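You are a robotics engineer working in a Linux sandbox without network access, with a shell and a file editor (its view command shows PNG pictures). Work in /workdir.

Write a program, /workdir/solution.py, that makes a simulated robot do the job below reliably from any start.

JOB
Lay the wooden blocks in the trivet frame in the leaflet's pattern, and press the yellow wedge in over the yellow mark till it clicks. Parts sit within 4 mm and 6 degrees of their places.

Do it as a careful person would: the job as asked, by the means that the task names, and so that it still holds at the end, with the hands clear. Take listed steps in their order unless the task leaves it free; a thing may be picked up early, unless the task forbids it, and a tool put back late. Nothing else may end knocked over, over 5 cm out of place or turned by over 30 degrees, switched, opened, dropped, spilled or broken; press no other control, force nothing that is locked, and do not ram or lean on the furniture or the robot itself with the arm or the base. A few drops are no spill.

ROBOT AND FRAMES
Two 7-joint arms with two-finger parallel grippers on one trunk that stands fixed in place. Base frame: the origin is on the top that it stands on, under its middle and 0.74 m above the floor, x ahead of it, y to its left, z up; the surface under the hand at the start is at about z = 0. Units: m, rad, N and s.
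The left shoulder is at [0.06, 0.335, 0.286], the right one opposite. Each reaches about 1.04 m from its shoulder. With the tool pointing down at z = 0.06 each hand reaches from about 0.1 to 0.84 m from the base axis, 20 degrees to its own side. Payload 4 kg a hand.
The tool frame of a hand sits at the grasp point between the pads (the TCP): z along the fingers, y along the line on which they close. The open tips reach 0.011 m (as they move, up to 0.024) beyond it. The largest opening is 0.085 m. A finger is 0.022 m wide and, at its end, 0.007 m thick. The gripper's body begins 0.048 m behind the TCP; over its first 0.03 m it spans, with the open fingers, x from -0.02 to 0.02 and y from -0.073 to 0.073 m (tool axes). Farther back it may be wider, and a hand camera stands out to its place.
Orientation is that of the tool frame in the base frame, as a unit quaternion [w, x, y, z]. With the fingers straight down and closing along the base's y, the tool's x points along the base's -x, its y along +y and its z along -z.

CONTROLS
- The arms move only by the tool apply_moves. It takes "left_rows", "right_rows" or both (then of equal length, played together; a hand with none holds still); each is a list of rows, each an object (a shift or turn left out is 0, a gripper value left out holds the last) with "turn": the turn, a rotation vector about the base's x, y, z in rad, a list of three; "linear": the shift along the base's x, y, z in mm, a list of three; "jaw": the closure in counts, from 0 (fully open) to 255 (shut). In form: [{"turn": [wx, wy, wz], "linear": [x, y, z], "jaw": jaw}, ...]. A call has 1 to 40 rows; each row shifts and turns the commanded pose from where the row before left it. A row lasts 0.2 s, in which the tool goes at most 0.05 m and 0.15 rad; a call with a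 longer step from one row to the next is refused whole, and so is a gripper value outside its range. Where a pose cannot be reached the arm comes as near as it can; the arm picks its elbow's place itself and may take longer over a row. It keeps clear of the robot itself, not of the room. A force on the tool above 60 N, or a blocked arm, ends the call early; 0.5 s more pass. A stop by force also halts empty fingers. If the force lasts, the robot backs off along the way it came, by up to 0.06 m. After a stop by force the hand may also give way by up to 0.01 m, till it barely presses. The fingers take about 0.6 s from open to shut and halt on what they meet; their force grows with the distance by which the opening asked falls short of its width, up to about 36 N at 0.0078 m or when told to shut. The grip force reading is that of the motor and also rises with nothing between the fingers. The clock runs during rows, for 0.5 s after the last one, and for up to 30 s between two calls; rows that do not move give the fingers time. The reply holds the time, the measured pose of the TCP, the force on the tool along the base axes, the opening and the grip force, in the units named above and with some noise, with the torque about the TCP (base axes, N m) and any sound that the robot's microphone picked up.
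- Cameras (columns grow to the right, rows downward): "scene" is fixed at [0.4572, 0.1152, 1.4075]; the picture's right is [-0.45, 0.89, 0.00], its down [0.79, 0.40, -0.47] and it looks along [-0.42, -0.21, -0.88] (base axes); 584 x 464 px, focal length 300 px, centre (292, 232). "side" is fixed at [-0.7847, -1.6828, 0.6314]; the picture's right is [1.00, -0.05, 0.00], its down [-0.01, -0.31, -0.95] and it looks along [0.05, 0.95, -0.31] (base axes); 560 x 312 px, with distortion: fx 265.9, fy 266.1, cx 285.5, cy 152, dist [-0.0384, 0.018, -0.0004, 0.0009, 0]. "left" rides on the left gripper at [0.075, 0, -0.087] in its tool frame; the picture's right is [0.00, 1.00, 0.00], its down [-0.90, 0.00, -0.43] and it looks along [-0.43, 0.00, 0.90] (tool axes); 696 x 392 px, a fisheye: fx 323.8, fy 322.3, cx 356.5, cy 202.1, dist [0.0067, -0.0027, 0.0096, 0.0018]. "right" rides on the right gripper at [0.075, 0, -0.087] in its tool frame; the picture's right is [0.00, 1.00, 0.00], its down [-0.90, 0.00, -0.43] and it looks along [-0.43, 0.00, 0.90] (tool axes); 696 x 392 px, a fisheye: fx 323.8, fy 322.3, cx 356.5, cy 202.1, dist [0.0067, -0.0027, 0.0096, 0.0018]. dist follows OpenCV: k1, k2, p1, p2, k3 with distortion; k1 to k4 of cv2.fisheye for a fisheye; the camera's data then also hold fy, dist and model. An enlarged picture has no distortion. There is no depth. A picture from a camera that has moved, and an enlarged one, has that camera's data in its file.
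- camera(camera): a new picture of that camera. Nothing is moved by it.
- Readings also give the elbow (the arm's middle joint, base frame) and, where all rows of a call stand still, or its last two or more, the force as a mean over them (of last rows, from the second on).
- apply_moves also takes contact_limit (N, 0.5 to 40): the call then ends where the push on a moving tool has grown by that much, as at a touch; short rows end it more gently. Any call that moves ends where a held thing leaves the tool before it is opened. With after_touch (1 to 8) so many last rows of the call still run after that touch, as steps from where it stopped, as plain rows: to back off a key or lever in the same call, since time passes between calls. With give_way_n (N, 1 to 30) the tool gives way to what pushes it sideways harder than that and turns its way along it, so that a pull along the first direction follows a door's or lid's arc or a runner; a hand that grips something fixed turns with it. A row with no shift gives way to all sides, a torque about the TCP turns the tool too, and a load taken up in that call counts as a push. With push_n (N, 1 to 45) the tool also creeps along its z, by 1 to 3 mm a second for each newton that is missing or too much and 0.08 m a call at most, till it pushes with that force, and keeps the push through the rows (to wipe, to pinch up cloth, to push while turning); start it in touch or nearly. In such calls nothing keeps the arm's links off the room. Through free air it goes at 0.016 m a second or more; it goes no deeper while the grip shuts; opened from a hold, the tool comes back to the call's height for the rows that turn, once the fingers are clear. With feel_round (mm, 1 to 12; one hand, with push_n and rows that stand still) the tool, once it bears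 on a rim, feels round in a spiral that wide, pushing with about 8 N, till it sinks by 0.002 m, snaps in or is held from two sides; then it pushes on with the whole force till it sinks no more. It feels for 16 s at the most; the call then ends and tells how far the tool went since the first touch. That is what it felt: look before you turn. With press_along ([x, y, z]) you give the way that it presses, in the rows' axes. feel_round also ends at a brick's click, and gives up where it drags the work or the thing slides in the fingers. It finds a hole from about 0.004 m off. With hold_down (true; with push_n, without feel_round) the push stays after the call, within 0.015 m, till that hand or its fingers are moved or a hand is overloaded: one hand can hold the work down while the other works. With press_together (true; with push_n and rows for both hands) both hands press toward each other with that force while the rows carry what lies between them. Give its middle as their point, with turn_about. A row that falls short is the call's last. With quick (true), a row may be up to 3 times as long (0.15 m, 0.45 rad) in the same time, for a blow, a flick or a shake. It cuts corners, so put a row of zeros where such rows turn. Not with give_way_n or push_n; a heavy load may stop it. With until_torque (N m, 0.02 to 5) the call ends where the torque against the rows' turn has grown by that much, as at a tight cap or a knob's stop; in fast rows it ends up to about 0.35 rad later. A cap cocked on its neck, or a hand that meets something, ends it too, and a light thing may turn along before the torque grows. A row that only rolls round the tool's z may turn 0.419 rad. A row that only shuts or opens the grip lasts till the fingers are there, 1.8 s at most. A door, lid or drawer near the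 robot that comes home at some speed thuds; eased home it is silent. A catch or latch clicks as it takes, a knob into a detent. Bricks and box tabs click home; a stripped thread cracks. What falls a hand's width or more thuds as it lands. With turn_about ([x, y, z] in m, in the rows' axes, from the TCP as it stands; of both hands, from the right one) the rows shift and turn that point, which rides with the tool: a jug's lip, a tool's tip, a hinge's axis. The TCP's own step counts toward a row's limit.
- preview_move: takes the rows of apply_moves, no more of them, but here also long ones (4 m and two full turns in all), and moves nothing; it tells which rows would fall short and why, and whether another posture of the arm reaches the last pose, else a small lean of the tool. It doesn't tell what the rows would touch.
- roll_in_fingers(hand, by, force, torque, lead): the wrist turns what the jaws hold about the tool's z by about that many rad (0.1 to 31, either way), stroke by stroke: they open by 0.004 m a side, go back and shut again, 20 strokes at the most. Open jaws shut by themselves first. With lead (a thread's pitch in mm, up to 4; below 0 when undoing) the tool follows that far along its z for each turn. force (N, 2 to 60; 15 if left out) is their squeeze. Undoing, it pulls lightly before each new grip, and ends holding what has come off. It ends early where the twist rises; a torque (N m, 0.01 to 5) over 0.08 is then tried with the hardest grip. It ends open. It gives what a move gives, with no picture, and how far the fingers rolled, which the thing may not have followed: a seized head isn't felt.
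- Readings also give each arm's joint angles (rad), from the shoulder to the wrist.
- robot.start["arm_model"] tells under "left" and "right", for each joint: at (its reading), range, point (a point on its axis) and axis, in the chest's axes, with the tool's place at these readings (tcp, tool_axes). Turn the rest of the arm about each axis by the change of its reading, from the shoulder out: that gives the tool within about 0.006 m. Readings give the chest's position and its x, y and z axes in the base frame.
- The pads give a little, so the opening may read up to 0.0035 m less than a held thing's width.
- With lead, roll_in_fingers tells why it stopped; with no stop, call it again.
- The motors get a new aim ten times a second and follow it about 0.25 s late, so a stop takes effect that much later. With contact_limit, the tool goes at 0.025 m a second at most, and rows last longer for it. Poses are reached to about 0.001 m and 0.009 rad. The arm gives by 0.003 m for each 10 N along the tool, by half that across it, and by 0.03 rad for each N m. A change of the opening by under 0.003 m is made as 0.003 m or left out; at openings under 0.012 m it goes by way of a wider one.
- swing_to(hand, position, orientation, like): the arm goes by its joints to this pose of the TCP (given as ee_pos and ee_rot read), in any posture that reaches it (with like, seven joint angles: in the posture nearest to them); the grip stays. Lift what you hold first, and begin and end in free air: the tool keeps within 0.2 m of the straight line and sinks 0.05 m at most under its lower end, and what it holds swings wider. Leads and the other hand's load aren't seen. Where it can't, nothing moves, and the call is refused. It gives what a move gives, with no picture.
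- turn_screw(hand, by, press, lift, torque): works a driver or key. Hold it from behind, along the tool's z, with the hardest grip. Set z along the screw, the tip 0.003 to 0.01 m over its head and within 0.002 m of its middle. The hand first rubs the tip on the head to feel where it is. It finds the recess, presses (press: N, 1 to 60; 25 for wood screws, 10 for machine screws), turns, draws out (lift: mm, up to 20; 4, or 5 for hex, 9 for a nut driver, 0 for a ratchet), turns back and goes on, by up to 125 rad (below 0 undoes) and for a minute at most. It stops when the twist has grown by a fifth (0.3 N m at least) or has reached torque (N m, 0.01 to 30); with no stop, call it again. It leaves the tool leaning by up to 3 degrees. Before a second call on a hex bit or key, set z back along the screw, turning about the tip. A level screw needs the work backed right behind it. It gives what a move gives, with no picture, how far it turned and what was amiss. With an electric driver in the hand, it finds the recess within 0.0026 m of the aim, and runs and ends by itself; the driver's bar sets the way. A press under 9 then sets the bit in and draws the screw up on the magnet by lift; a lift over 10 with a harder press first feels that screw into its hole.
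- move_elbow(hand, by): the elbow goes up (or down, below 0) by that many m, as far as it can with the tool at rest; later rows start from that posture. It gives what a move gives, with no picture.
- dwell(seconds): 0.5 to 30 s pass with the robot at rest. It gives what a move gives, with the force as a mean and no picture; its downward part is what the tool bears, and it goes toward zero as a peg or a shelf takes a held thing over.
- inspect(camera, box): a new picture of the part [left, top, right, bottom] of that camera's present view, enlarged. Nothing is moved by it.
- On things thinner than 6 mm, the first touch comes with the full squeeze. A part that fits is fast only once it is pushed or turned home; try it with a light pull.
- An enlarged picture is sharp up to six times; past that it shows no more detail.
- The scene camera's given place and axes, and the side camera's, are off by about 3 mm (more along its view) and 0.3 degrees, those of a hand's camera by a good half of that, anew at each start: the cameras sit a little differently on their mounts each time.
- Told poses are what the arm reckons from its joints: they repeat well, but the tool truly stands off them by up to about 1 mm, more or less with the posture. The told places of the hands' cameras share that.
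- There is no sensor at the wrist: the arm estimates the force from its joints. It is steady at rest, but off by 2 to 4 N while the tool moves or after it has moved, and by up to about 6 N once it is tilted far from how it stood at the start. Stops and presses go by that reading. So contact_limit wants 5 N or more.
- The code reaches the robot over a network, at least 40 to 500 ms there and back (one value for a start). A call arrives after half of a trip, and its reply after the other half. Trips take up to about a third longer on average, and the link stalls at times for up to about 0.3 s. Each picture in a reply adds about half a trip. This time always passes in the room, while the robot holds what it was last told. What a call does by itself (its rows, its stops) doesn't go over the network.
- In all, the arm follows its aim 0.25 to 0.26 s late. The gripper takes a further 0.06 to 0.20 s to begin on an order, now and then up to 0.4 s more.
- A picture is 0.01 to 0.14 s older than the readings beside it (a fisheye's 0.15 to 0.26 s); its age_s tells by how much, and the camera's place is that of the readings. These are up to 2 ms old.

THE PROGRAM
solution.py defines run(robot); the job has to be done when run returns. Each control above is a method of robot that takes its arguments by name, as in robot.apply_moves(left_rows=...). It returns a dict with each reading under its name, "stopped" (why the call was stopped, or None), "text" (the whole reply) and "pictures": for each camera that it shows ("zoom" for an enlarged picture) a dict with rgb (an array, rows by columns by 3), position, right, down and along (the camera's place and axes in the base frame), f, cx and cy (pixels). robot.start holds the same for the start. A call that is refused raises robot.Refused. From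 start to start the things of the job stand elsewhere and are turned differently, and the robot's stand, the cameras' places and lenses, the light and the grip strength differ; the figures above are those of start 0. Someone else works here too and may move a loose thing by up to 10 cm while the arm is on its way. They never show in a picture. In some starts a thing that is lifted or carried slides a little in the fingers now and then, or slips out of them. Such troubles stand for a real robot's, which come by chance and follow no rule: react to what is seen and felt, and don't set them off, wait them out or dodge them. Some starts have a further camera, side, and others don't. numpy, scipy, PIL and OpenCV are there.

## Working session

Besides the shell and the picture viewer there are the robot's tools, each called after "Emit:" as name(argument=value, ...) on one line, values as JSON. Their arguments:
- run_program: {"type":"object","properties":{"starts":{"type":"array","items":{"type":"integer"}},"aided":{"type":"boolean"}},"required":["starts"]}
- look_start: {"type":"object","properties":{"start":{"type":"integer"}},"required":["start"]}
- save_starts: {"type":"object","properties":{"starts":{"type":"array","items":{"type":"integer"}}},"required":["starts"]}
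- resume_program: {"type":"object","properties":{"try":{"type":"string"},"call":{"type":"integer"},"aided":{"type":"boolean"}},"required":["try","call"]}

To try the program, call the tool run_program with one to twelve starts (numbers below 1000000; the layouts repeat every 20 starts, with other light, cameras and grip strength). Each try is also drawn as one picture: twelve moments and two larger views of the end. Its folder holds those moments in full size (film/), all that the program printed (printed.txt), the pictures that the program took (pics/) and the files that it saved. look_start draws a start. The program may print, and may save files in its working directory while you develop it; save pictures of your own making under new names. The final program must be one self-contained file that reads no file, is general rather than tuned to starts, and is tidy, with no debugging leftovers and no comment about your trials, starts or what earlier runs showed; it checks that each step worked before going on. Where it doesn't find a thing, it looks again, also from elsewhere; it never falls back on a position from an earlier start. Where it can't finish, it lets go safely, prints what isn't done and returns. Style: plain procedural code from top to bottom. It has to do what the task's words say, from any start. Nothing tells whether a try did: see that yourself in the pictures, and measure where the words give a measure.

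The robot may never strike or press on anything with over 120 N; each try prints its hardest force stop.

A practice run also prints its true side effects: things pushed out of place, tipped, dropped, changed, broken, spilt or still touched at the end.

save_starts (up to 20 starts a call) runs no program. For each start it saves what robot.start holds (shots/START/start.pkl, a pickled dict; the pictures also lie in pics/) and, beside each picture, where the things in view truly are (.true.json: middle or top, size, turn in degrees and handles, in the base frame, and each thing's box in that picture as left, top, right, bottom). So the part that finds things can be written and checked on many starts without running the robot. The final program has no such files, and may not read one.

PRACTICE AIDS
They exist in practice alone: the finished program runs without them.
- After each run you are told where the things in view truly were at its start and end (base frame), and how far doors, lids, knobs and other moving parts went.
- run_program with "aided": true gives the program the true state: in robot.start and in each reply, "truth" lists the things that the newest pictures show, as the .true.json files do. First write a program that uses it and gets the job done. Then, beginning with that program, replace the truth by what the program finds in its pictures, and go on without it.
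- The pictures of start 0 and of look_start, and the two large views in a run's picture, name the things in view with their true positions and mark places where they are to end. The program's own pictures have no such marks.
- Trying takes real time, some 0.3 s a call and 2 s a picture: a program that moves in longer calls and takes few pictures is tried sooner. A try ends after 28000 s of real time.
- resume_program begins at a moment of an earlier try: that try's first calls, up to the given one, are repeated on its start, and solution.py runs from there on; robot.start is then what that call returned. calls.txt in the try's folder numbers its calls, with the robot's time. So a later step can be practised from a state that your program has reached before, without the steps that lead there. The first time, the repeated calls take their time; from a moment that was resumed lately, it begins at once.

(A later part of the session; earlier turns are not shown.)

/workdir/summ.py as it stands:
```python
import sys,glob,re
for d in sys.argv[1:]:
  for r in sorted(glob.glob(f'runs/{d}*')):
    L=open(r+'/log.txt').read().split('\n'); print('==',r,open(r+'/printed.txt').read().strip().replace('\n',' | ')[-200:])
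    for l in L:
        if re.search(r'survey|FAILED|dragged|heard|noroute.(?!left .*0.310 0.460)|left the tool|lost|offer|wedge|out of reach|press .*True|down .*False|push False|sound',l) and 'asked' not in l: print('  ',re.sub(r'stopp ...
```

Emit:
run_program(starts=[104,107,110,111,112,114,117,118,127,130,131,132], aided=false)

```text
start 104: the program ran to its end; ended at 888 s after 435 calls; force stops 0; side effects: none; picture: runs/025_start104/film.png
truly, at the start (base frame, m): trivet frame middle [0.285, 0.07, 0.019], turned -90.0 degrees; long walnut block middle [0.421, -0.238, 0.021], turned 113.0 degrees; long maple block middle [0.48, 0.128, 0.021], turned 94.0 degrees; long cherry block middle [0.3, -0.12, 0.021], turned -91.0 degrees; square maple block middle [0.18, 0.23, 0.016], turned -59.0 degrees; long cherry block middle [0.378, 0.411, 0.021], turned 12.0 degrees; long walnut block middle [0.463, -0.132, 0.021], turned 157.0 degrees; square maple block middle [0.237, -0.19, 0.021], turned 77.0 degrees; square cherry block middle [0.314, 0.245, 0.021], turned 78.0 degrees; long walnut block middle [0.232, 0.289, 0.021], turned 176.0 degrees; long maple block middle [0.353, -0.313, 0.021], turned -1.0 degrees; square cherry block middle [0.289, 0.352, 0.021], turned -127.0 degrees; long maple block middle [0.411, 0.189, 0.021], turned 19.0 degrees; long cherry block middle [0.441, 0.246, 0.021], turned 173.0 degrees; long walnut block middle [0.15, -0.244, 0.011], turned 124.0 degrees; locking wedge middle [0.439, 0.011, 0.017], turned -110.0 degrees
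truly, at the end (base frame, m): trivet frame middle [0.285, 0.07, 0.019], turned -90.0 degrees; long walnut block middle [0.301, 0.047, 0.029], turned 90.0 degrees; long maple block middle [0.271, 0.048, 0.029], turned 90.0 degrees; long cherry block middle [0.331, 0.017, 0.029], turned -90.0 degrees; square maple block middle [0.3, 0.002, 0.029], turned -180.0 degrees; long cherry block middle [0.241, 0.078, 0.029], turned -90.0 degrees; long walnut block middle [0.33, 0.138, 0.029], turned -90.0 degrees; square maple block middle [0.301, 0.153, 0.029], turned -180.0 degrees; square cherry block middle [0.271, 0.153, 0.029], turned 0.0 degrees; long walnut block middle [0.24, 0.017, 0.029], turned -90.0 degrees; long maple block middle [0.331, 0.077, 0.029], turned 90.0 degrees; square cherry block middle [0.271, 0.003, 0.029], turned -90.0 degrees; long maple block middle [0.241, 0.138, 0.029], turned 90.0 degrees; long cherry block middle [0.301, 0.108, 0.029], turned 90.0 degrees; long walnut block middle [0.271, 0.108, 0.029], turned 90.0 degrees; locking wedge middle [0.285, -0.02, 0.029], turned -90.0 degrees
filled 15 pictures 93

start 107: the program ran to its end; ended at 1049 s after 522 calls; force stops 0; side effects: none; picture: runs/025_start107/film.png
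truly, at the start (base frame, m): trivet frame middle [0.285, -0.03, 0.019], turned -90.0 degrees; long walnut block middle [0.391, -0.331, 0.021], turned 26.0 degrees; long maple block middle [0.435, -0.146, 0.021], turned -22.0 degrees; long cherry block middle [0.313, -0.21, 0.021], turned 57.0 degrees; square maple block middle [0.183, 0.261, 0.017], turned 102.0 degrees; long cherry block middle [0.422, 0.34, 0.021], turned -19.0 degrees; long walnut block middle [0.43, -0.22, 0.021], turned -84.0 degrees; square maple block middle [0.167, -0.237, 0.011], turned 115.0 degrees; square cherry block middle [0.289, 0.113, 0.021], turned 95.0 degrees; long walnut block middle [0.158, 0.169, 0.011], turned 129.0 degrees; long maple block middle [0.371, -0.41, 0.021], turned -136.0 degrees; square cherry block middle [0.286, 0.222, 0.021], turned 74.0 degrees; long maple block middle [0.437, 0.136, 0.021], turned 21.0 degrees; long cherry block middle [0.446, 0.076, 0.021], turned -7.0 degrees; long walnut block middle [0.21, -0.396, 0.021], turned 136.0 degrees; locking wedge middle [0.42, -0.03, 0.021], turned 0.0 degrees
truly, at the end (base frame, m): trivet frame middle [0.285, -0.03, 0.019], turned -90.0 degrees; long walnut block middle [0.331, 0.038, 0.029], turned 90.0 degrees; long maple block middle [0.33, -0.022, 0.029], turned 90.0 degrees; long cherry block middle [0.331, -0.082, 0.029], turned 90.0 degrees; square maple block middle [0.301, -0.097, 0.029], turned 0.0 degrees; long cherry block middle [0.24, -0.022, 0.029], turned 90.0 degrees; long walnut block middle [0.301, -0.052, 0.029], turned -90.0 degrees; square maple block middle [0.301, 0.053, 0.029], turned -180.0 degrees; square cherry block middle [0.271, 0.053, 0.029], turned 90.0 degrees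; long walnut block middle [0.271, 0.008, 0.029], turned 90.0 degrees; long maple block middle [0.271, -0.052, 0.029], turned -90.0 degrees; square cherry block middle [0.271, -0.097, 0.029], turned 0.0 degrees; long maple block middle [0.24, 0.038, 0.029], turned -90.0 degrees; long cherry block middle [0.301, 0.008, 0.029], turned -90.0 degrees; long walnut block middle [0.24, -0.082, 0.029], turned 90.0 degrees; locking wedge middle [0.285, -0.12, 0.029], turned -90.0 degrees
filled 15 pictures 118

start 110: the program ran to its end; ended at 1026 s after 549 calls; force stops 0; side effects: none; picture: runs/025_start110/film.png
truly, at the start (base frame, m): trivet frame middle [0.285, -0.03, 0.019], turned -90.0 degrees; long walnut block middle [0.339, -0.397, 0.021], turned 12.0 degrees; long maple block middle [0.468, -0.101, 0.021], turned 80.0 degrees; long cherry block middle [0.464, -0.322, 0.021], turned -39.0 degrees; square maple block middle [0.162, 0.136, 0.011], turned 52.0 degrees; long cherry block middle [0.353, 0.352, 0.021], turned 89.0 degrees; long walnut block middle [0.414, -0.196, 0.021], turned 133.0 degrees; square maple block middle [0.154, -0.376, 0.011], turned -44.0 degrees; square cherry block middle [0.3, 0.16, 0.021], turned -89.0 degrees; long walnut block middle [0.163, 0.311, 0.011], turned -125.0 degrees; long maple block middle [0.269, -0.359, 0.021], turned -103.0 degrees; square cherry block middle [0.295, 0.319, 0.021], turned -83.0 degrees; long maple block middle [0.365, 0.16, 0.021], turned -89.0 degrees; long cherry block middle [0.44, 0.114, 0.021], turned 19.0 degrees; long walnut block middle [0.176, -0.292, 0.017], turned -45.0 degrees; locking wedge middle [0.448, 0.015, 0.017], turned -171.0 degrees
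truly, at the end (base frame, m): trivet frame middle [0.285, -0.03, 0.019], turned -90.0 degrees; long walnut block middle [0.331, 0.037, 0.029], turned 90.0 degrees; long maple block middle [0.331, -0.022, 0.029], turned 90.0 degrees; long cherry block middle [0.331, -0.082, 0.029], turned 90.0 degrees; square maple block middle [0.301, -0.097, 0.029], turned 90.0 degrees; long cherry block middle [0.241, -0.022, 0.029], turned 90.0 degrees; long walnut block middle [0.301, -0.053, 0.029], turned 90.0 degrees; square maple block middle [0.301, 0.052, 0.029], turned 0.0 degrees; square cherry block middle [0.271, 0.052, 0.029], turned -90.0 degrees; long walnut block middle [0.271, 0.008, 0.029], turned -90.0 degrees; long maple block middle [0.241, 0.038, 0.029], turned -90.0 degrees; square cherry block middle [0.271, -0.097, 0.029], turned -90.0 degrees; long maple block middle [0.271, -0.053, 0.029], turned -90.0 degrees; long cherry block middle [0.301, 0.007, 0.029], turned 90.0 degrees; long walnut block middle [0.241, -0.082, 0.029], turned -90.0 degrees; locking wedge middle [0.285, -0.12, 0.029], turned 90.0 degrees
filled 15 pictures 126

start 111: the program ran to its end; ended at 751 s after 438 calls; force stops 0; side effects: none; picture: runs/025_start111/film.png
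truly, at the start (base frame, m): trivet frame middle [0.285, -0.03, 0.019], turned -90.0 degrees; long walnut block middle [0.419, -0.353, 0.021], turned 57.0 degrees; long maple block middle [0.403, -0.143, 0.021], turned 174.0 degrees; long cherry block middle [0.306, -0.19, 0.021], turned -79.0 degrees; square maple block middle [0.172, 0.327, 0.011], turned 74.0 degrees; long cherry block middle [0.422, 0.321, 0.021], turned -28.0 degrees; long walnut block middle [0.365, -0.223, 0.021], turned -101.0 degrees; square maple block middle [0.165, -0.327, 0.011], turned -135.0 degrees; square cherry block middle [0.285, 0.188, 0.021], turned 93.0 degrees; long walnut block middle [0.234, 0.255, 0.021], turned -87.0 degrees; long maple block middle [0.324, -0.419, 0.021], turned 56.0 degrees; square cherry block middle [0.285, 0.291, 0.021], turned -160.0 degrees; long maple block middle [0.409, 0.164, 0.021], turned 56.0 degrees; long cherry block middle [0.483, -0.058, 0.021], turned 99.0 degrees; long walnut block middle [0.26, -0.323, 0.021], turned -90.0 degrees; locking wedge middle [0.49, 0.101, 0.017], turned 125.0 degrees
truly, at the end (base frame, m): trivet frame middle [0.285, -0.03, 0.019], turned -90.0 degrees; long walnut block middle [0.331, 0.038, 0.029], turned 90.0 degrees; long maple block middle [0.241, 0.038, 0.029], turned -90.0 degrees; long cherry block middle [0.241, -0.022, 0.029], turned -90.0 degrees; square maple block middle [0.301, 0.053, 0.029], turned 90.0 degrees; long cherry block middle [0.301, 0.008, 0.029], turned -90.0 degrees; long walnut block middle [0.301, -0.052, 0.029], turned -90.0 degrees; square maple block middle [0.301, -0.097, 0.029], turned -180.0 degrees; square cherry block middle [0.271, 0.053, 0.029], turned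 0.0 degrees; long walnut block middle [0.241, -0.082, 0.029], turned -90.0 degrees; long maple block middle [0.331, -0.023, 0.029], turned 90.0 degrees; square cherry block middle [0.271, -0.098, 0.029], turned 180.0 degrees; long maple block middle [0.271, -0.052, 0.029], turned 90.0 degrees; long cherry block middle [0.331, -0.083, 0.029], turned 90.0 degrees; long walnut block middle [0.271, 0.008, 0.029], turned -90.0 degrees; locking wedge middle [0.285, -0.12, 0.029], turned -90.0 degrees
filled 15 pictures 89

start 112: the program ran to its end; ended at 704 s after 421 calls; force stops 0; side effects: none; picture: runs/025_start112/film.png
truly, at the start (base frame, m): trivet frame middle [0.266, 0.067, 0.019], turned -64.0 degrees; long walnut block middle [0.384, -0.294, 0.021], turned -8.0 degrees; long maple block middle [0.351, -0.111, 0.021], turned 98.0 degrees; long cherry block middle [0.481, -0.221, 0.021], turned 86.0 degrees; square maple block middle [0.201, 0.436, 0.021], turned 25.0 degrees; long cherry block middle [0.372, 0.402, 0.021], turned 78.0 degrees; long walnut block middle [0.47, -0.037, 0.021], turned 78.0 degrees; square maple block middle [0.188, -0.192, 0.019], turned -38.0 degrees; square cherry block middle [0.3, 0.26, 0.021], turned -89.0 degrees; long walnut block middle [0.135, 0.257, 0.011], turned -141.0 degrees; long maple block middle [0.421, -0.224, 0.021], turned -94.0 degrees; square cherry block middle [0.286, 0.435, 0.021], turned -65.0 degrees; long maple block middle [0.478, 0.267, 0.021], turned 5.0 degrees; long cherry block middle [0.429, 0.196, 0.021], turned -96.0 degrees; long walnut block middle [0.186, -0.259, 0.019], turned 16.0 degrees; locking wedge middle [0.42, 0.07, 0.021], turned 0.0 degrees
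truly, at the end (base frame, m): trivet frame middle [0.266, 0.067, 0.019], turned -64.0 degrees; long walnut block middle [0.278, 0.148, 0.029], turned 116.0 degrees; long maple block middle [0.304, 0.093, 0.029], turned 116.0 degrees; long cherry block middle [0.33, 0.039, 0.029], turned 116.0 degrees; square maple block middle [0.309, 0.013, 0.029], turned 25.0 degrees; long cherry block middle [0.264, 0.108, 0.029], turned -64.0 degrees; long walnut block middle [0.29, 0.054, 0.029], turned 116.0 degrees; square maple block middle [0.245, 0.148, 0.029], turned -64.0 degrees; square cherry block middle [0.218, 0.135, 0.029], turned -64.0 degrees; long walnut block middle [0.249, 0.001, 0.029], turned -64.0 degrees; long maple block middle [0.263, 0.041, 0.029], turned -64.0 degrees; square cherry block middle [0.282, 0.0, 0.029], turned -155.0 degrees; long maple block middle [0.197, 0.109, 0.029], turned -65.0 degrees; long cherry block middle [0.223, 0.055, 0.029], turned -64.0 degrees; long walnut block middle [0.237, 0.095, 0.029], turned -64.0 degrees; locking wedge middle [0.305, -0.014, 0.029], turned -65.0 degrees
filled 15 pictures 86

start 114: the program ran to its end; ended at 1106 s after 492 calls; force stops 0; side effects: none; picture: runs/025_start114/film.png
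truly, at the start (base frame, m): trivet frame middle [0.285, -0.08, 0.019], turned -90.0 degrees; long walnut block middle [0.434, -0.438, 0.021], turned 44.0 degrees; long maple block middle [0.365, -0.27, 0.021], turned -93.0 degrees; long cherry block middle [0.3, -0.27, 0.021], turned -91.0 degrees; square maple block middle [0.174, 0.236, 0.011], turned 52.0 degrees; long cherry block middle [0.463, 0.212, 0.021], turned 81.0 degrees; long walnut block middle [0.426, -0.235, 0.021], turned 138.0 degrees; square maple block middle [0.14, -0.306, 0.011], turned 39.0 degrees; square cherry block middle [0.311, 0.086, 0.021], turned 121.0 degrees; long walnut block middle [0.169, 0.092, 0.011], turned -115.0 degrees; long maple block middle [0.291, -0.44, 0.021], turned -106.0 degrees; square cherry block middle [0.29, 0.247, 0.021], turned -117.0 degrees; long maple block middle [0.368, 0.089, 0.021], turned 73.0 degrees; long cherry block middle [0.43, 0.11, 0.021], turned -95.0 degrees; long walnut block middle [0.191, -0.416, 0.02], turned -177.0 degrees; locking wedge middle [0.42, -0.08, 0.021], turned 0.0 degrees
truly, at the end (base frame, m): trivet frame middle [0.285, -0.08, 0.019], turned -90.0 degrees; long walnut block middle [0.331, -0.012, 0.029], turned 90.0 degrees; long maple block middle [0.331, -0.073, 0.029], turned -90.0 degrees; long cherry block middle [0.331, -0.132, 0.029], turned -90.0 degrees; square maple block middle [0.301, 0.003, 0.029], turned 90.0 degrees; long cherry block middle [0.241, -0.073, 0.029], turned 90.0 degrees; long walnut block middle [0.271, -0.042, 0.029], turned -90.0 degrees; square maple block middle [0.301, -0.148, 0.029], turned 0.0 degrees; square cherry block middle [0.271, 0.003, 0.029], turned 90.0 degrees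; long walnut block middle [0.301, -0.102, 0.029], turned -90.0 degrees; long maple block middle [0.24, -0.012, 0.029], turned -90.0 degrees; square cherry block middle [0.271, -0.148, 0.029], turned -90.0 degrees; long maple block middle [0.271, -0.102, 0.029], turned 90.0 degrees; long cherry block middle [0.301, -0.042, 0.029], turned -90.0 degrees; long walnut block middle [0.241, -0.133, 0.029], turned -90.0 degrees; locking wedge middle [0.285, -0.17, 0.029], turned -90.0 degrees
filled 15 pictures 126

start 117: the program ran to its end; ended at 1127 s after 617 calls; force stops 0; side effects: none; picture: runs/025_start117/film.png
truly, at the start (base frame, m): trivet frame middle [0.235, 0.02, 0.019], turned -90.0 degrees; long walnut block middle [0.331, -0.333, 0.021], turned 70.0 degrees; long maple block middle [0.423, -0.006, 0.021], turned -86.0 degrees; long cherry block middle [0.25, -0.17, 0.021], turned -91.0 degrees; square maple block middle [0.127, 0.393, 0.015], turned 15.0 degrees; long cherry block middle [0.413, 0.3, 0.021], turned 7.0 degrees; long walnut block middle [0.428, -0.181, 0.021], turned -66.0 degrees; square maple block middle [0.1, -0.236, 0.011], turned -120.0 degrees; square cherry block middle [0.249, 0.376, 0.021], turned 118.0 degrees; long walnut block middle [0.223, 0.247, 0.021], turned 111.0 degrees; long maple block middle [0.245, -0.354, 0.021], turned 12.0 degrees; square cherry block middle [0.237, 0.162, 0.021], turned -116.0 degrees; long maple block middle [0.315, 0.21, 0.021], turned -89.0 degrees; long cherry block middle [0.394, 0.171, 0.021], turned -37.0 degrees; long walnut block middle [0.166, -0.32, 0.021], turned 164.0 degrees; locking wedge middle [0.335, -0.035, 0.017], turned -176.0 degrees
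truly, at the end (base frame, m): trivet frame middle [0.235, 0.02, 0.019], turned -90.0 degrees; long walnut block middle [0.251, -0.003, 0.029], turned 90.0 degrees; long maple block middle [0.281, 0.028, 0.029], turned -90.0 degrees; long cherry block middle [0.281, -0.033, 0.029], turned -90.0 degrees; square maple block middle [0.251, -0.047, 0.029], turned 0.0 degrees; long cherry block middle [0.251, 0.057, 0.029], turned -90.0 degrees; long walnut block middle [0.281, 0.087, 0.029], turned -90.0 degrees; square maple block middle [0.251, 0.102, 0.029], turned 180.0 degrees; square cherry block middle [0.221, -0.048, 0.029], turned 90.0 degrees; long walnut block middle [0.221, 0.057, 0.029], turned 90.0 degrees; long maple block middle [0.19, 0.087, 0.029], turned 90.0 degrees; square cherry block middle [0.22, 0.102, 0.029], turned -180.0 degrees; long maple block middle [0.221, -0.003, 0.029], turned -90.0 degrees; long cherry block middle [0.19, 0.028, 0.029], turned -90.0 degrees; long walnut block middle [0.191, -0.032, 0.029], turned 90.0 degrees; locking wedge middle [0.235, -0.07, 0.029], turned 90.0 degrees
filled 15 pictures 143

start 118: the program ran to its end; ended at 817 s after 461 calls; force stops 0; side effects: none; picture: runs/025_start118/film.png
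truly, at the start (base frame, m): trivet frame middle [0.266, 0.045, 0.019], turned -90.0 degrees; long walnut block middle [0.427, -0.255, 0.021], turned 22.0 degrees; long maple block middle [0.365, -0.12, 0.021], turned -93.0 degrees; long cherry block middle [0.3, -0.142, 0.021], turned -74.0 degrees; square maple block middle [0.27, 0.438, 0.021], turned -30.0 degrees; long cherry block middle [0.372, 0.417, 0.021], turned -117.0 degrees; long walnut block middle [0.468, -0.079, 0.021], turned -60.0 degrees; square maple block middle [0.144, -0.222, 0.011], turned 49.0 degrees; square cherry block middle [0.309, 0.23, 0.021], turned 28.0 degrees; long walnut block middle [0.165, 0.303, 0.011], turned 53.0 degrees; long maple block middle [0.335, -0.295, 0.021], turned -131.0 degrees; square cherry block middle [0.3, 0.36, 0.021], turned -94.0 degrees; long maple block middle [0.38, 0.162, 0.021], turned 83.0 degrees; long cherry block middle [0.482, 0.214, 0.021], turned -147.0 degrees; long walnut block middle [0.22, -0.236, 0.021], turned 130.0 degrees; locking wedge middle [0.441, 0.076, 0.017], turned 77.0 degrees
truly, at the end (base frame, m): trivet frame middle [0.266, 0.045, 0.019], turned -91.0 degrees; long walnut block middle [0.312, 0.112, 0.029], turned 89.0 degrees; long maple block middle [0.312, 0.052, 0.029], turned -91.0 degrees; long cherry block middle [0.311, -0.008, 0.029], turned -91.0 degrees; square maple block middle [0.281, -0.022, 0.029], turned 179.0 degrees; long cherry block middle [0.282, 0.082, 0.029], turned 89.0 degrees; long walnut block middle [0.282, 0.022, 0.029], turned -91.0 degrees; square maple block middle [0.282, 0.127, 0.029], turned -1.0 degrees; square cherry block middle [0.253, 0.128, 0.029], turned -1.0 degrees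; long walnut block middle [0.22, -0.007, 0.029], turned 89.0 degrees; long maple block middle [0.222, 0.113, 0.029], turned -91.0 degrees; square cherry block middle [0.251, -0.022, 0.029], turned 90.0 degrees; long maple block middle [0.252, 0.023, 0.029], turned 89.0 degrees; long cherry block middle [0.222, 0.053, 0.029], turned 89.0 degrees; long walnut block middle [0.252, 0.083, 0.029], turned 89.0 degrees; locking wedge middle [0.265, -0.045, 0.029], turned -91.0 degrees
filled 15 pictures 99

start 127: the program ran to its end; ended at 849 s after 443 calls; force stops 0; side effects: none; picture: runs/025_start127/film.png
truly, at the start (base frame, m): trivet frame middle [0.285, -0.03, 0.019], turned -90.0 degrees; long walnut block middle [0.391, -0.331, 0.021], turned 26.0 degrees; long maple block middle [0.435, -0.146, 0.021], turned -22.0 degrees; long cherry block middle [0.313, -0.21, 0.021], turned 57.0 degrees; square maple block middle [0.183, 0.261, 0.017], turned 102.0 degrees; long cherry block middle [0.422, 0.34, 0.021], turned -19.0 degrees; long walnut block middle [0.43, -0.22, 0.021], turned -84.0 degrees; square maple block middle [0.167, -0.237, 0.011], turned 115.0 degrees; square cherry block middle [0.289, 0.113, 0.021], turned 95.0 degrees; long walnut block middle [0.158, 0.169, 0.011], turned 129.0 degrees; long maple block middle [0.371, -0.41, 0.021], turned -136.0 degrees; square cherry block middle [0.286, 0.222, 0.021], turned 74.0 degrees; long maple block middle [0.437, 0.136, 0.021], turned 21.0 degrees; long cherry block middle [0.446, 0.076, 0.021], turned -7.0 degrees; long walnut block middle [0.21, -0.396, 0.021], turned 136.0 degrees; locking wedge middle [0.42, -0.03, 0.021], turned 0.0 degrees
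truly, at the end (base frame, m): trivet frame middle [0.285, -0.03, 0.019], turned -90.0 degrees; long walnut block middle [0.331, 0.038, 0.029], turned 90.0 degrees; long maple block middle [0.331, -0.022, 0.029], turned 90.0 degrees; long cherry block middle [0.331, -0.082, 0.029], turned 90.0 degrees; square maple block middle [0.301, -0.097, 0.029], turned -90.0 degrees; long cherry block middle [0.24, -0.022, 0.029], turned -90.0 degrees; long walnut block middle [0.301, -0.052, 0.029], turned -90.0 degrees; square maple block middle [0.301, 0.053, 0.029], turned -180.0 degrees; square cherry block middle [0.271, 0.053, 0.029], turned -180.0 degrees; long walnut block middle [0.271, 0.008, 0.029], turned 90.0 degrees; long maple block middle [0.271, -0.052, 0.029], turned -90.0 degrees; square cherry block middle [0.271, -0.097, 0.029], turned 0.0 degrees; long maple block middle [0.241, 0.038, 0.029], turned -90.0 degrees; long cherry block middle [0.301, 0.008, 0.029], turned -90.0 degrees; long walnut block middle [0.24, -0.082, 0.029], turned 90.0 degrees; locking wedge middle [0.285, -0.12, 0.029], turned 90.0 degrees
filled 15 pictures 94

start 130: the program ran to its end; ended at 788 s after 470 calls; force stops 0; side effects: none; picture: runs/025_start130/film.png
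truly, at the start (base frame, m): trivet frame middle [0.285, -0.03, 0.019], turned -90.0 degrees; long walnut block middle [0.339, -0.397, 0.021], turned 12.0 degrees; long maple block middle [0.468, -0.101, 0.021], turned 80.0 degrees; long cherry block middle [0.464, -0.322, 0.021], turned -39.0 degrees; square maple block middle [0.162, 0.136, 0.011], turned 52.0 degrees; long cherry block middle [0.353, 0.352, 0.021], turned 89.0 degrees; long walnut block middle [0.414, -0.196, 0.021], turned 133.0 degrees; square maple block middle [0.154, -0.376, 0.011], turned -44.0 degrees; square cherry block middle [0.3, 0.16, 0.021], turned -89.0 degrees; long walnut block middle [0.163, 0.311, 0.011], turned -125.0 degrees; long maple block middle [0.269, -0.359, 0.021], turned -103.0 degrees; square cherry block middle [0.295, 0.319, 0.021], turned -83.0 degrees; long maple block middle [0.365, 0.16, 0.021], turned -89.0 degrees; long cherry block middle [0.44, 0.114, 0.021], turned 19.0 degrees; long walnut block middle [0.176, -0.292, 0.017], turned -45.0 degrees; locking wedge middle [0.448, 0.015, 0.017], turned -171.0 degrees
truly, at the end (base frame, m): trivet frame middle [0.285, -0.03, 0.019], turned -90.0 degrees; long walnut block middle [0.331, 0.037, 0.029], turned 90.0 degrees; long maple block middle [0.331, -0.023, 0.029], turned 90.0 degrees; long cherry block middle [0.331, -0.082, 0.029], turned 90.0 degrees; square maple block middle [0.301, 0.052, 0.029], turned 90.0 degrees; long cherry block middle [0.24, -0.022, 0.029], turned 89.0 degrees; long walnut block middle [0.301, -0.052, 0.029], turned 90.0 degrees; square maple block middle [0.301, -0.097, 0.029], turned 0.0 degrees; square cherry block middle [0.271, 0.052, 0.029], turned 180.0 degrees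; long walnut block middle [0.271, 0.008, 0.029], turned -90.0 degrees; long maple block middle [0.24, 0.037, 0.029], turned -91.0 degrees; square cherry block middle [0.271, -0.097, 0.029], turned -90.0 degrees; long maple block middle [0.271, -0.052, 0.029], turned -90.0 degrees; long cherry block middle [0.301, 0.007, 0.029], turned 90.0 degrees; long walnut block middle [0.24, -0.082, 0.029], turned -91.0 degrees; locking wedge middle [0.285, -0.12, 0.029], turned 90.0 degrees
filled 15 pictures 99

start 131: the program ran to its end; ended at 862 s after 481 calls; force stops 0; side effects: none; picture: runs/025_start131/film.png
truly, at the start (base frame, m): trivet frame middle [0.285, -0.03, 0.019], turned -90.0 degrees; long walnut block middle [0.419, -0.353, 0.021], turned 57.0 degrees; long maple block middle [0.403, -0.143, 0.021], turned 174.0 degrees; long cherry block middle [0.306, -0.19, 0.021], turned -79.0 degrees; square maple block middle [0.172, 0.327, 0.011], turned 74.0 degrees; long cherry block middle [0.422, 0.321, 0.021], turned -28.0 degrees; long walnut block middle [0.365, -0.223, 0.021], turned -101.0 degrees; square maple block middle [0.165, -0.327, 0.011], turned -136.0 degrees; square cherry block middle [0.285, 0.188, 0.021], turned 93.0 degrees; long walnut block middle [0.234, 0.255, 0.021], turned -87.0 degrees; long maple block middle [0.324, -0.419, 0.021], turned 56.0 degrees; square cherry block middle [0.285, 0.291, 0.021], turned -160.0 degrees; long maple block middle [0.409, 0.164, 0.021], turned 56.0 degrees; long cherry block middle [0.483, -0.058, 0.021], turned 99.0 degrees; long walnut block middle [0.26, -0.323, 0.021], turned -90.0 degrees; locking wedge middle [0.49, 0.101, 0.017], turned 125.0 degrees
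truly, at the end (base frame, m): trivet frame middle [0.285, -0.03, 0.019], turned -90.0 degrees; long walnut block middle [0.331, 0.037, 0.029], turned 90.0 degrees; long maple block middle [0.331, -0.023, 0.029], turned -90.0 degrees; long cherry block middle [0.301, 0.008, 0.029], turned -90.0 degrees; square maple block middle [0.301, -0.097, 0.029], turned 90.0 degrees; long cherry block middle [0.24, -0.022, 0.029], turned -90.0 degrees; long walnut block middle [0.301, -0.052, 0.029], turned -90.0 degrees; square maple block middle [0.301, 0.052, 0.029], turned 180.0 degrees; square cherry block middle [0.271, 0.052, 0.029], turned 90.0 degrees; long walnut block middle [0.271, 0.007, 0.029], turned -90.0 degrees; long maple block middle [0.241, 0.037, 0.029], turned 90.0 degrees; square cherry block middle [0.271, -0.098, 0.029], turned 180.0 degrees; long maple block middle [0.271, -0.053, 0.029], turned 90.0 degrees; long cherry block middle [0.331, -0.083, 0.029], turned 90.0 degrees; long walnut block middle [0.241, -0.082, 0.029], turned -90.0 degrees; locking wedge middle [0.285, -0.12, 0.029], turned -90.0 degrees
filled 15 pictures 103

start 132: the program ran to its end; ended at 1062 s after 526 calls; force stops 0; side effects: none; picture: runs/025_start132/film.png
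truly, at the start (base frame, m): trivet frame middle [0.266, 0.067, 0.019], turned -64.0 degrees; long walnut block middle [0.384, -0.294, 0.021], turned -8.0 degrees; long maple block middle [0.351, -0.111, 0.021], turned 98.0 degrees; long cherry block middle [0.481, -0.221, 0.021], turned 86.0 degrees; square maple block middle [0.201, 0.436, 0.021], turned 25.0 degrees; long cherry block middle [0.372, 0.402, 0.021], turned 78.0 degrees; long walnut block middle [0.47, -0.037, 0.021], turned 78.0 degrees; square maple block middle [0.189, -0.192, 0.019], turned -38.0 degrees; square cherry block middle [0.3, 0.26, 0.021], turned -89.0 degrees; long walnut block middle [0.135, 0.257, 0.011], turned -141.0 degrees; long maple block middle [0.421, -0.224, 0.021], turned -94.0 degrees; square cherry block middle [0.286, 0.435, 0.021], turned -65.0 degrees; long maple block middle [0.478, 0.267, 0.021], turned 5.0 degrees; long cherry block middle [0.429, 0.196, 0.021], turned -96.0 degrees; long walnut block middle [0.186, -0.259, 0.019], turned 16.0 degrees; locking wedge middle [0.42, 0.07, 0.021], turned 0.0 degrees
truly, at the end (base frame, m): trivet frame middle [0.266, 0.067, 0.019], turned -64.0 degrees; long walnut block middle [0.278, 0.148, 0.029], turned 116.0 degrees; long maple block middle [0.304, 0.094, 0.029], turned 116.0 degrees; long cherry block middle [0.33, 0.039, 0.029], turned 116.0 degrees; square maple block middle [0.31, 0.012, 0.029], turned 26.0 degrees; long cherry block middle [0.264, 0.107, 0.029], turned -64.0 degrees; long walnut block middle [0.29, 0.053, 0.029], turned 116.0 degrees; square maple block middle [0.244, 0.148, 0.029], turned -64.0 degrees; square cherry block middle [0.218, 0.134, 0.029], turned -64.0 degrees; long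 walnut block middle [0.238, 0.094, 0.029], turned 116.0 degrees; long maple block middle [0.196, 0.108, 0.029], turned -64.0 degrees; square cherry block middle [0.283, -0.001, 0.029], turned -154.0 degrees; long maple block middle [0.263, 0.04, 0.029], turned -65.0 degrees; long cherry block middle [0.223, 0.054, 0.029], turned 115.0 degrees; long walnut block middle [0.249, 0.0, 0.029], turned 115.0 degrees; locking wedge middle [0.305, -0.014, 0.029], turned -64.0 degrees
filled 15 pictures 119
```

```bash
cd /workdir; python summ.py 025 | cut -c1-260
```

```text
== runs/025_start104 filled 15 pictures 93
   120 p21 survey 18 15 [0.285 0.070 0.020]
   784 p87 plan left wedge yellow 0.667 0 [-0.000 0.000 -1.000]
   797 p89 examine wedge yellow left [0.439 0.011 0.018] [-0.000 1.000 -0.000] 0.805 [-0.6 -1.1 0.4]
   824 p90 offer 0.886 [-1.1 -1.4 -0.1] [-0.6 -0.9 -1.1]
   879 p93 reply right None ['heard: snap']
   879 p93 press -2.6 [-1.1, -2.3, 18.6] True
== runs/025_start107 filled 15 pictures 118
   119 p21 survey 18 15 [0.286 -0.031 0.021]
   712 p79 down 9.28 False [-0.4 -2.7 8.6]
   714 p79 FAILED step
   755 p88 survey 8 3 [0.285 -0.031 0.019]
   869 p98 down 10 False [1.4 -2.6 7.8]
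   871 p98 FAILED step
   913 p107 survey 8 2 [0.286 -0.031 0.019]
   960 p111 plan right wedge yellow 0.214 0 [0.000 -0.000 -1.000]
   972 p113 examine wedge yellow right [0.420 -0.030 0.022] [0.000 0.000 1.000] 0.93 [1.9 3.2 -8.7]
   1042 p118 reply right None ['heard: snap']
   1042 p118 press -2.15 [-2.9, -1.5, 20.9] True
== runs/025_start110 filled 15 pictures 126
   110 p21 survey 18 15 [0.284 -0.031 0.021]
   260 p35 lost right 0
   263 p35 FAILED step
   352 p53 survey 18 12 [0.283 -0.031 0.020]
   931 p120 plan right wedge yellow 0.637 0 [0.377 0.102 -0.920]
   938 p122 examine wedge yellow right [0.448 0.016 0.017] [-0.000 1.000 0.000] 0.75 [-0.590 0.709 0.079]
   962 p123 offer 0.927 [0.174 -0.417 -0.189] [-0.054 0.574 -0.395]
   1015 p126 reply left None ['heard: snap']
   1015 p126 press -2.12 [-3.5, 4.2, 13.7] True
== runs/025_start111 filled 15 pictures 89
   46 p11 survey 8 15 [0.286 -0.032 0.020]
   671 p84 examine wedge yellow left [0.490 0.099 0.018] [-0.000 1.000 -0.000] 0.753 [-3.7 0.6 0.8]
   671 p84 plan left wedge yellow 0.485 0 [-0.000 -0.000 -1.000]
   677 p86 examine wedge yellow left [0.490 0.099 0.019] [-0.000 1.000 -0.000] 0.805 [-0.467 -0.288 0.512]
   705 p87 offer 0.933 [1.3 -1.0 -0.7] [0.278 -0.399 0.134]
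   745 p89 reply right None ['heard: snap']
   745 p89 press -0.927 [1.1, -1.9, 11.5] True
== runs/025_start112 filled 15 pictures 86
   52 p11 survey 8 15 [0.266 0.068 0.019]
   651 p81 plan right wedge yellow 0.263 0 [0.261 0.032 -0.965]
   657 p83 examine wedge yellow right [0.421 0.071 0.021] [0.000 0.000 1.000] 0.864 [-2.5 -0.4 0.8]
   697 p86 reply right None ['heard: snap']
   697 p86 press -1.78 [-0.9, -4.5, 20.3] True
== runs/025_start114 filled 15 pictures 126
   98 p11 noroute left [0.410 0.330 0.440] [0.370 0.500 0.200]
   128 p20 survey 17 15 [0.285 -0.080 0.018]
   164 p22 FAILED step
   229 p30 noroute left [0.410 0.330 0.440] [0.370 0.500 0.200]
   260 p39 survey 17 15 [0.285 -0.080 0.018]
   701 p83 push False [-0.3 -1.4 -0.3] 0
   728 p86 reply left  7 (left hand): the held thing left the tool; 
   728 p86 FAILED step
   728 p86 lost left 0
   787 p94 noroute left [0.410 0.330 0.440] [0.370 0.500 0.200]
   818 p103 survey 17 5 [0.284 -0.080 0.018]
   1056 p122 plan left wedge yellow 0.337 0 [0.258 0.044 -0.965]
   1064 p124 examine wedge yellow left [0.421 -0.080 0.022] [0.000 0.000 1.000] 0.884 [0.3 -1.3 -5.4]
   1098 p126 reply left None ['heard: snap']
   1098 p126 press -2.03 [-0.9, 2.8, 12.6] True
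== runs/025_start117 filled 15 pictures 143
   106 p21 survey 18 15 [0.234 0.020 0.019]
   140 p24 FAILED step
   180 p33 survey 8 15 [0.234 0.020 0.020]
   278 p44 lost right 0
   281 p44 FAILED step
   365 p62 survey 18 13 [0.234 0.020 0.019]
   1021 p136 plan right wedge yellow 1.08 0 [-0.103 -0.006 -0.995]
   1027 p138 examine wedge yellow right [0.335 -0.035 0.018] [0.001 0.999 -0.052] 0.746 [-1.1 2.9 -1.4]
   1058 p139 offer 0.937 [0.661 -0.726 -0.390] [0.8 -1.0 0.6]
   1120 p143 reply left None ['heard: snap']
   1120 p143 press -1.97 [-0.3, 2.9, 14.6] True
== runs/025_start118 filled 15 pictures 99
   111 p21 survey 18 15 [0.266 0.047 0.019]
   747 p94 plan left wedge yellow 0.426 0 [-0.000 0.000 -1.000]
   753 p96 examine wedge yellow left [0.441 0.078 0.018] [0.000 -1.000 0.000] 0.729 [0.4 -0.7 1.0]
   770 p97 offer 0.928 [0.3 -0.7 -1.2] [-0.1 1.6 1.2]
   810 p99 reply right None ['heard: snap']
   810 p99 press -1.77 [-0.7, -2.9, 14.9] True
== runs/025_start127 filled 15 pictures 94
   110 p21 survey 18 15 [0.283 -0.032 0.020]
   800 p90 plan right wedge yellow 0.215 0 [0.000 -0.000 -1.000]
   812 p92 examine wedge yellow right [0.421 -0.030 0.021] [-0.000 0.000 1.000] 0.84 [1.9 1.9 2.7]
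   842 p94 reply right None ['heard: snap']
   842 p94 press -1.7 [-1.3, -1.1, 14.4] True
== runs/025_start130 filled 15 pictures 99
   44 p11 survey 8 15 [0.284 -0.029 0.020]
   323 p44 reply left  4 (left hand): the held thing left the tool; 
   323 p44 FAILED step
   323 p44 lost left 0
   349 p52 survey 8 8 [0.283 -0.028 0.019]
   702 p94 plan right wedge yellow 0.581 0 [0.303 0.011 -0.953]
   709 p96 examine wedge yellow right [0.448 0.015 0.016] [0.000 1.000 0.000] 0.813 [-1.5 -1.6 1.3]
   739 p97 offer 0.908 [-0.778 -0.358 -0.098] [0.0 -1.0 1.1]
   776 p99 reply left None ['heard: snap']
   776 p99 press -1.16 [-1.8, 4.0, 15.9] True
== runs/025_start131 filled 15 pictures 103
   109 p21 survey 18 15 [0.286 -0.029 0.019]
   754 p96 examine wedge yellow left [0.488 0.099 0.021] [-0.000 1.000 -0.000] 0.74 [-1.7 -1.7 3.4]
   754 p96 plan left wedge yellow 0.51 0 [-0.000 -0.000 -1.000]
   761 p98 examine wedge yellow left [0.489 0.101 0.019] [-0.000 1.000 -0.000] 0.804 [0.2 2.1 -2.7]
   791 p99 offer 0.909 [0.1 -1.5 -0.9] [0.466 -0.241 -0.397]
   818 p100 down 6.01 False [-0.3 1.1 1.2]
   856 p103 reply right None ['heard: snap']
   856 p103 press -2.38 [-0.8, -2.7, 16.8] True
== runs/025_start132 filled 15 pictures 119
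   54 p11 survey 8 15 [0.266 0.066 0.019]
   163 p19 reply right  3 (right hand): the held thing left the tool; 
   163 p19 FAILED step
   163 p19 lost right 0
   195 p27 survey 8 14 [0.266 0.067 0.019]
   789 p87 down 8.43 False [-0.2 -1.8 10.1]
   791 p87 FAILED step
   834 p96 survey 8 3 [0.266 0.067 0.019]
   912 p102 reply right  4 (right hand): the held thing left the tool; 
   912 p102 lost right 0
   912 p102 FAILED step
   945 p110 survey 8 2 [0.266 0.067 0.019]
   1008 p115 plan left wedge yellow 0.261 0 [0.317 0.000 -0.949]
   1016 p117 examine wedge yellow left [0.420 0.070 0.022] [-0.000 0.000 1.000] 0.882 [-4.4 -0.6 1.2]
   1051 p119 reply left None ['heard: snap']
   1051 p119 press -2 [-0.1, 2.7, 16.2] True
```

View /workdir/runs/025_start117/film.png

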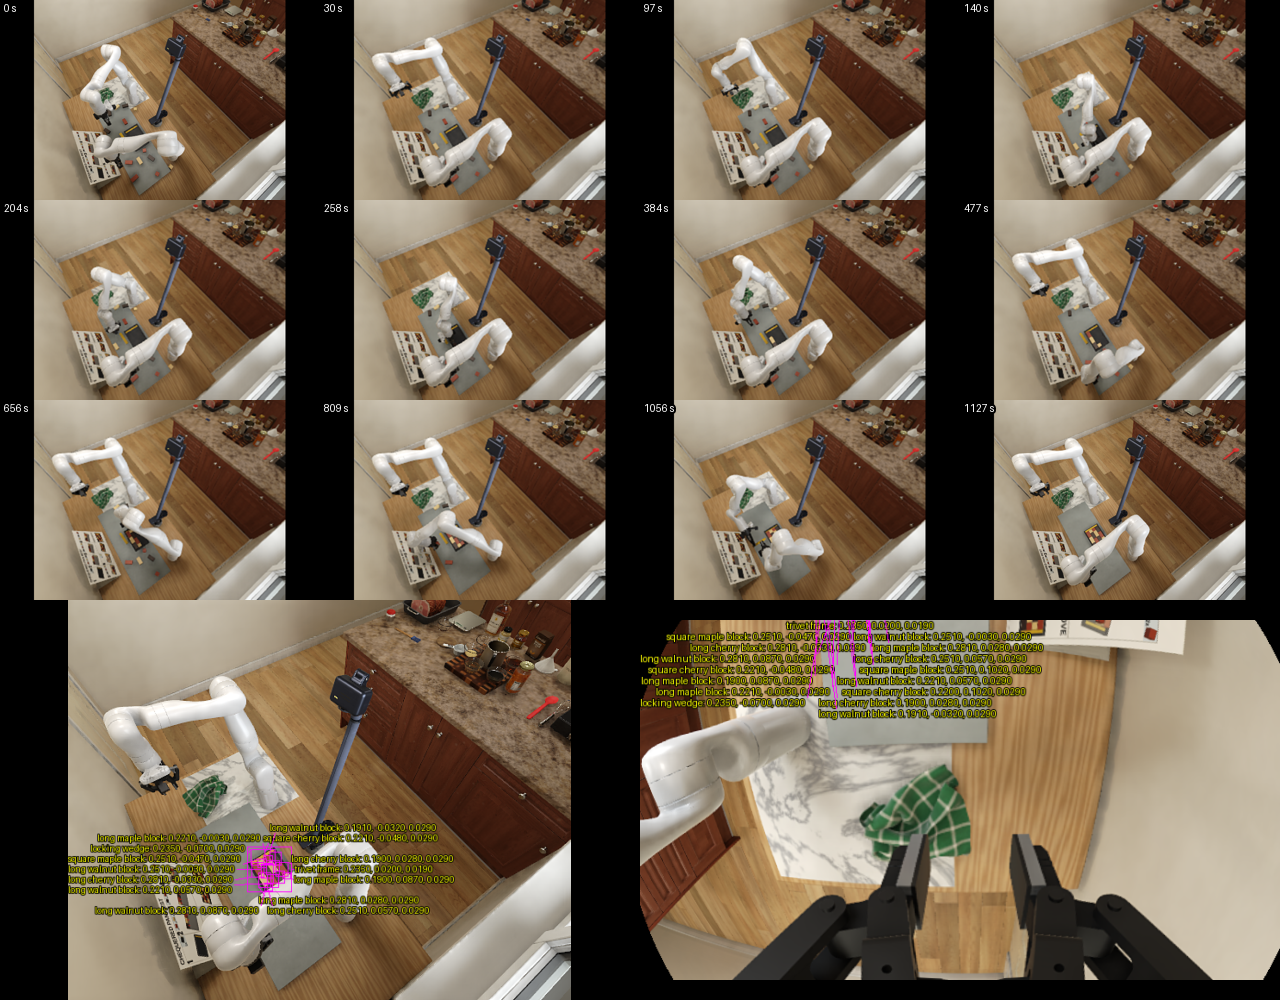

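```bash
cd /workdir; awk '$1>=690 && $1<=935' runs/025_start107/log.txt | cut -c1-200; echo; awk '$1>=765 && $1<=800' runs/025_start132/log.txt | cut -c1-200
```

```text
695 p78 examine long cherry left [0.424 0.340 0.021] [-0.000 -0.000 1.000] 0.839 [0.455 0.762 0.692]
695 p78 colour [0.509 0.152 -0.229] [5.9 1.8 3.9]
702 p78 grip 0.0595 [1.1 1.0 0.1]
708 p79 slid 0.0145 [-0.499 0.138 0.903] 1.3
708 p79 held 0.866 [-0.163 0.146 0.493] [-0.0 1.2 0.0]
708 p79 frame 0.789 [1.2 0.1 -0.3] [-0.149 0.097 -0.653]
712 p79 reply left stopped in row 8 (left hand): the force on the tool changed by as much as was asked; the c []
712 p79 down 9.28 False [-0.4 -2.7 8.6]
714 p79 FAILED step
718 p80 slid 0.0251 [-1.2 0.0 1.1] 0.892
718 p80 held 0.902 [-0.867 0.022 0.773] [-0.014 0.925 0.025]
724 p80 aside [0.422 0.080 0.020]
755 p88 survey 8 3 [0.285 -0.031 0.019]
755 p88 state 12 754.60
755 p88 plan left long cherry 0.141 0 [0.000 0.000 -1.000]
774 p90 examine long cherry left [0.423 0.080 0.021] [-0.000 0.000 1.000] 0.824 [0.5 1.4 -0.7]
774 p90 colour [0.829 0.434 -0.822] [10.0 0.8 8.7]
780 p90 grip 0.0595 [0.324 0.658 -0.030]
786 p91 slid -0.0257 [0.926 -0.099 0.125] -1.21
786 p91 held 0.824 [0.545 -0.263 0.618] [0.0 -1.2 -0.0]
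786 p91 frame 0.835 [0.9 1.3 -0.4] [0.041 -0.038 -0.131]
791 p91 down 9.3 True [-0.2 -1.5 0.3]
799 p91 push True [-0.477 0.971 0.772] 0
802 p92 frame 0.84 [0.2 -0.8 -1.3] [0.041 -0.035 0.019]
802 p92 slot 0.618 [0.808 0.398 -0.710] [-1.000 0.017] -1
802 p92 state 13 801.70
802 p92 plan right long walnut 4.87 1 [-0.210 0.208 -0.955]
814 p94 examine long walnut right [0.210 -0.396 0.020] [0.000 -0.000 1.000] 0.896 [-0.039 0.637 -0.222]
814 p94 colour [0.283 0.168 -0.782] [4.1 2.9 1.1]
821 p94 grip 0.0299 [-0.1 -1.4 0.3]
832 p95 slid 0.013 [-0.985 -0.035 0.795] -0.823
832 p95 held 0.914 [-0.649 -0.024 0.411] [0.042 -0.474 0.190]
838 p95 aside [0.421 0.081 0.019]
840 p95 state 13 839.70
840 p95 plan right long walnut 0.307 0 [0.002 -0.002 -1.000]
852 p97 examine long walnut right [0.420 0.081 0.020] [0.000 0.000 1.000] 0.836 [-1.0 0.1 1.2]
852 p97 colour [0.3 0.2 -1.2] [5.8 3.8 0.8]
859 p97 grip 0.0595 [-0.824 -0.782 -0.517]
865 p98 slid 0.0121 [-0.526 -0.038 0.626] 2.23
865 p98 held 0.868 [0.019 -0.246 0.138] [-0.004 0.132 0.013]
865 p98 frame 0.704 [1.3 1.1 -0.0] [0.080 -0.033 0.611]
869 p98 reply right stopped in row 9 (right hand): the force on the tool changed by as much as was asked; the  []
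869 p98 down 10 False [1.4 -2.6 7.8]
871 p98 FAILED step
875 p99 slid -0.00456 [-0.590 0.172 0.489] 1.45
875 p99 held 0.971 [-0.331 0.189 0.171] [-0.0 1.5 0.0]
880 p99 aside [0.422 0.081 0.019]
913 p107 survey 8 2 [0.286 -0.031 0.019]
913 p107 state 13 913.30
913 p107 plan right long walnut 0.221 0 [-0.000 0.000 -1.000]
926 p109 examine long walnut right [0.421 0.080 0.020] [0.000 0.000 1.000] 0.85 [-1.5 1.1 0.4]
926 p109 colour [0.124 0.048 -0.445] [3.5 2.6 1.4]
932 p109 grip 0.0595 [0.947 -0.156 -0.959]

771 p86 examine long cherry left [0.429 0.195 0.021] [-0.000 0.000 1.000] 0.757 [0.142 -0.694 -0.940]
771 p86 colour [0.855 0.389 -0.654] [10.1 0.8 8.8]
779 p86 grip 0.0597 [1.0 0.2 0.8]
785 p87 slid -0.00243 [-0.539 -0.140 0.799] -0.567
785 p87 held 0.909 [-0.206 -0.225 0.384] [0.040 -0.524 -0.063]
785 p87 frame 0.641 [1.7 0.1 0.4] [-0.1 0.0 -1.1]
789 p87 reply left stopped in row 8 (left hand): the force on the tool changed by as much as was asked; the c []
789 p87 down 8.43 False [-0.2 -1.8 10.1]
791 p87 FAILED step
794 p88 slid 0.0219 [-1.2 0.1 1.0] 1.81
794 p88 held 0.881 [-0.884 0.081 0.701] [0.1 1.6 -0.1]
```

```bash
cd /workdir; grep -E "^71[0-3]\.|^86[7-9]\." runs/025_start107/texts.txt -A14 | cut -c1-330 | grep -v "^left_j\|^right_j\|elbow\|chest" | head -90
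```

```text
left_ee_pos: [0.2393, -0.0339, 0.0799]
left_ee_rot: [0.004, 1.0, -0.003, -0.009]
left_contact_force: [-0.6, 0.0, 0.6]
left_moment: [0.01, 0.12, -0.02]
left_width: 0.0595
left_grasp_force: 24.8
right_ee_pos: [0.4101, -0.3301, 0.4403]
right_ee_rot: [0.0, 0.706, 0.708, -0.002]
right_contact_force: [-1.1, -0.1, 1.7]
right_moment: [0.08, -0.12, 0.22]
right_width: 0.0
right_grasp_force: 19.8
--
left_ee_pos: [0.2438, -0.0337, 0.0641]
left_ee_rot: [0.004, 1.0, -0.003, -0.01]
left_contact_force: [-3.2, 0.7, 1.8]
left_moment: [-0.12, 0.06, 0.1]
left_width: 0.0595
left_grasp_force: 24.9
right_ee_pos: [0.4102, -0.3301, 0.4403]
right_ee_rot: [0.0, 0.706, 0.708, -0.002]
right_contact_force: [-1.0, 0.0, 1.5]
right_moment: [0.06, -0.1, 0.22]
right_width: 0.0
right_grasp_force: 20.6
--
left_ee_pos: [0.2402, -0.0335, 0.1016]
left_ee_rot: [0.004, 1.0, -0.007, -0.007]
left_contact_force: [-2.6, 2.2, -0.8]
left_moment: [-0.37, -0.2, -0.23]
left_width: 0.0595
left_grasp_force: 24.1
right_ee_pos: [0.4102, -0.3301, 0.4402]
right_ee_rot: [-0.001, 0.706, 0.708, -0.003]
right_contact_force: [-0.9, 0.0, 1.6]
right_moment: [0.07, -0.09, 0.21]
right_width: 0.0
right_grasp_force: 19.7
--
left_ee_pos: [0.4099, 0.3311, 0.44]
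left_ee_rot: [0.002, -0.707, 0.708, 0.001]
left_contact_force: [-1.7, 2.2, -0.2]
left_moment: [-0.4, -0.18, -0.08]
left_width: 0.0
left_grasp_force: 18.7
right_ee_pos: [0.2373, -0.0958, 0.0762]
right_ee_rot: [0.004, 1.0, 0.002, 0.002]
right_contact_force: [-0.4, -0.3, 1.4]
right_moment: [-0.05, -0.11, 0.17]
right_width: 0.0595
right_grasp_force: 24.5
--
left_ee_pos: [0.4099, 0.3311, 0.44]
left_ee_rot: [0.002, -0.707, 0.708, 0.001]
left_contact_force: [-1.7, 2.3, -0.3]
left_moment: [-0.43, -0.17, -0.07]
left_width: 0.0
left_grasp_force: 18.1
right_ee_pos: [0.2423, -0.0964, 0.0608]
right_ee_rot: [0.005, 1.0, 0.004, -0.003]
right_contact_force: [-5.1, -0.1, 0.3]
right_moment: [0.07, -0.41, 0.24]
right_width: 0.0595
right_grasp_force: 24.9
```

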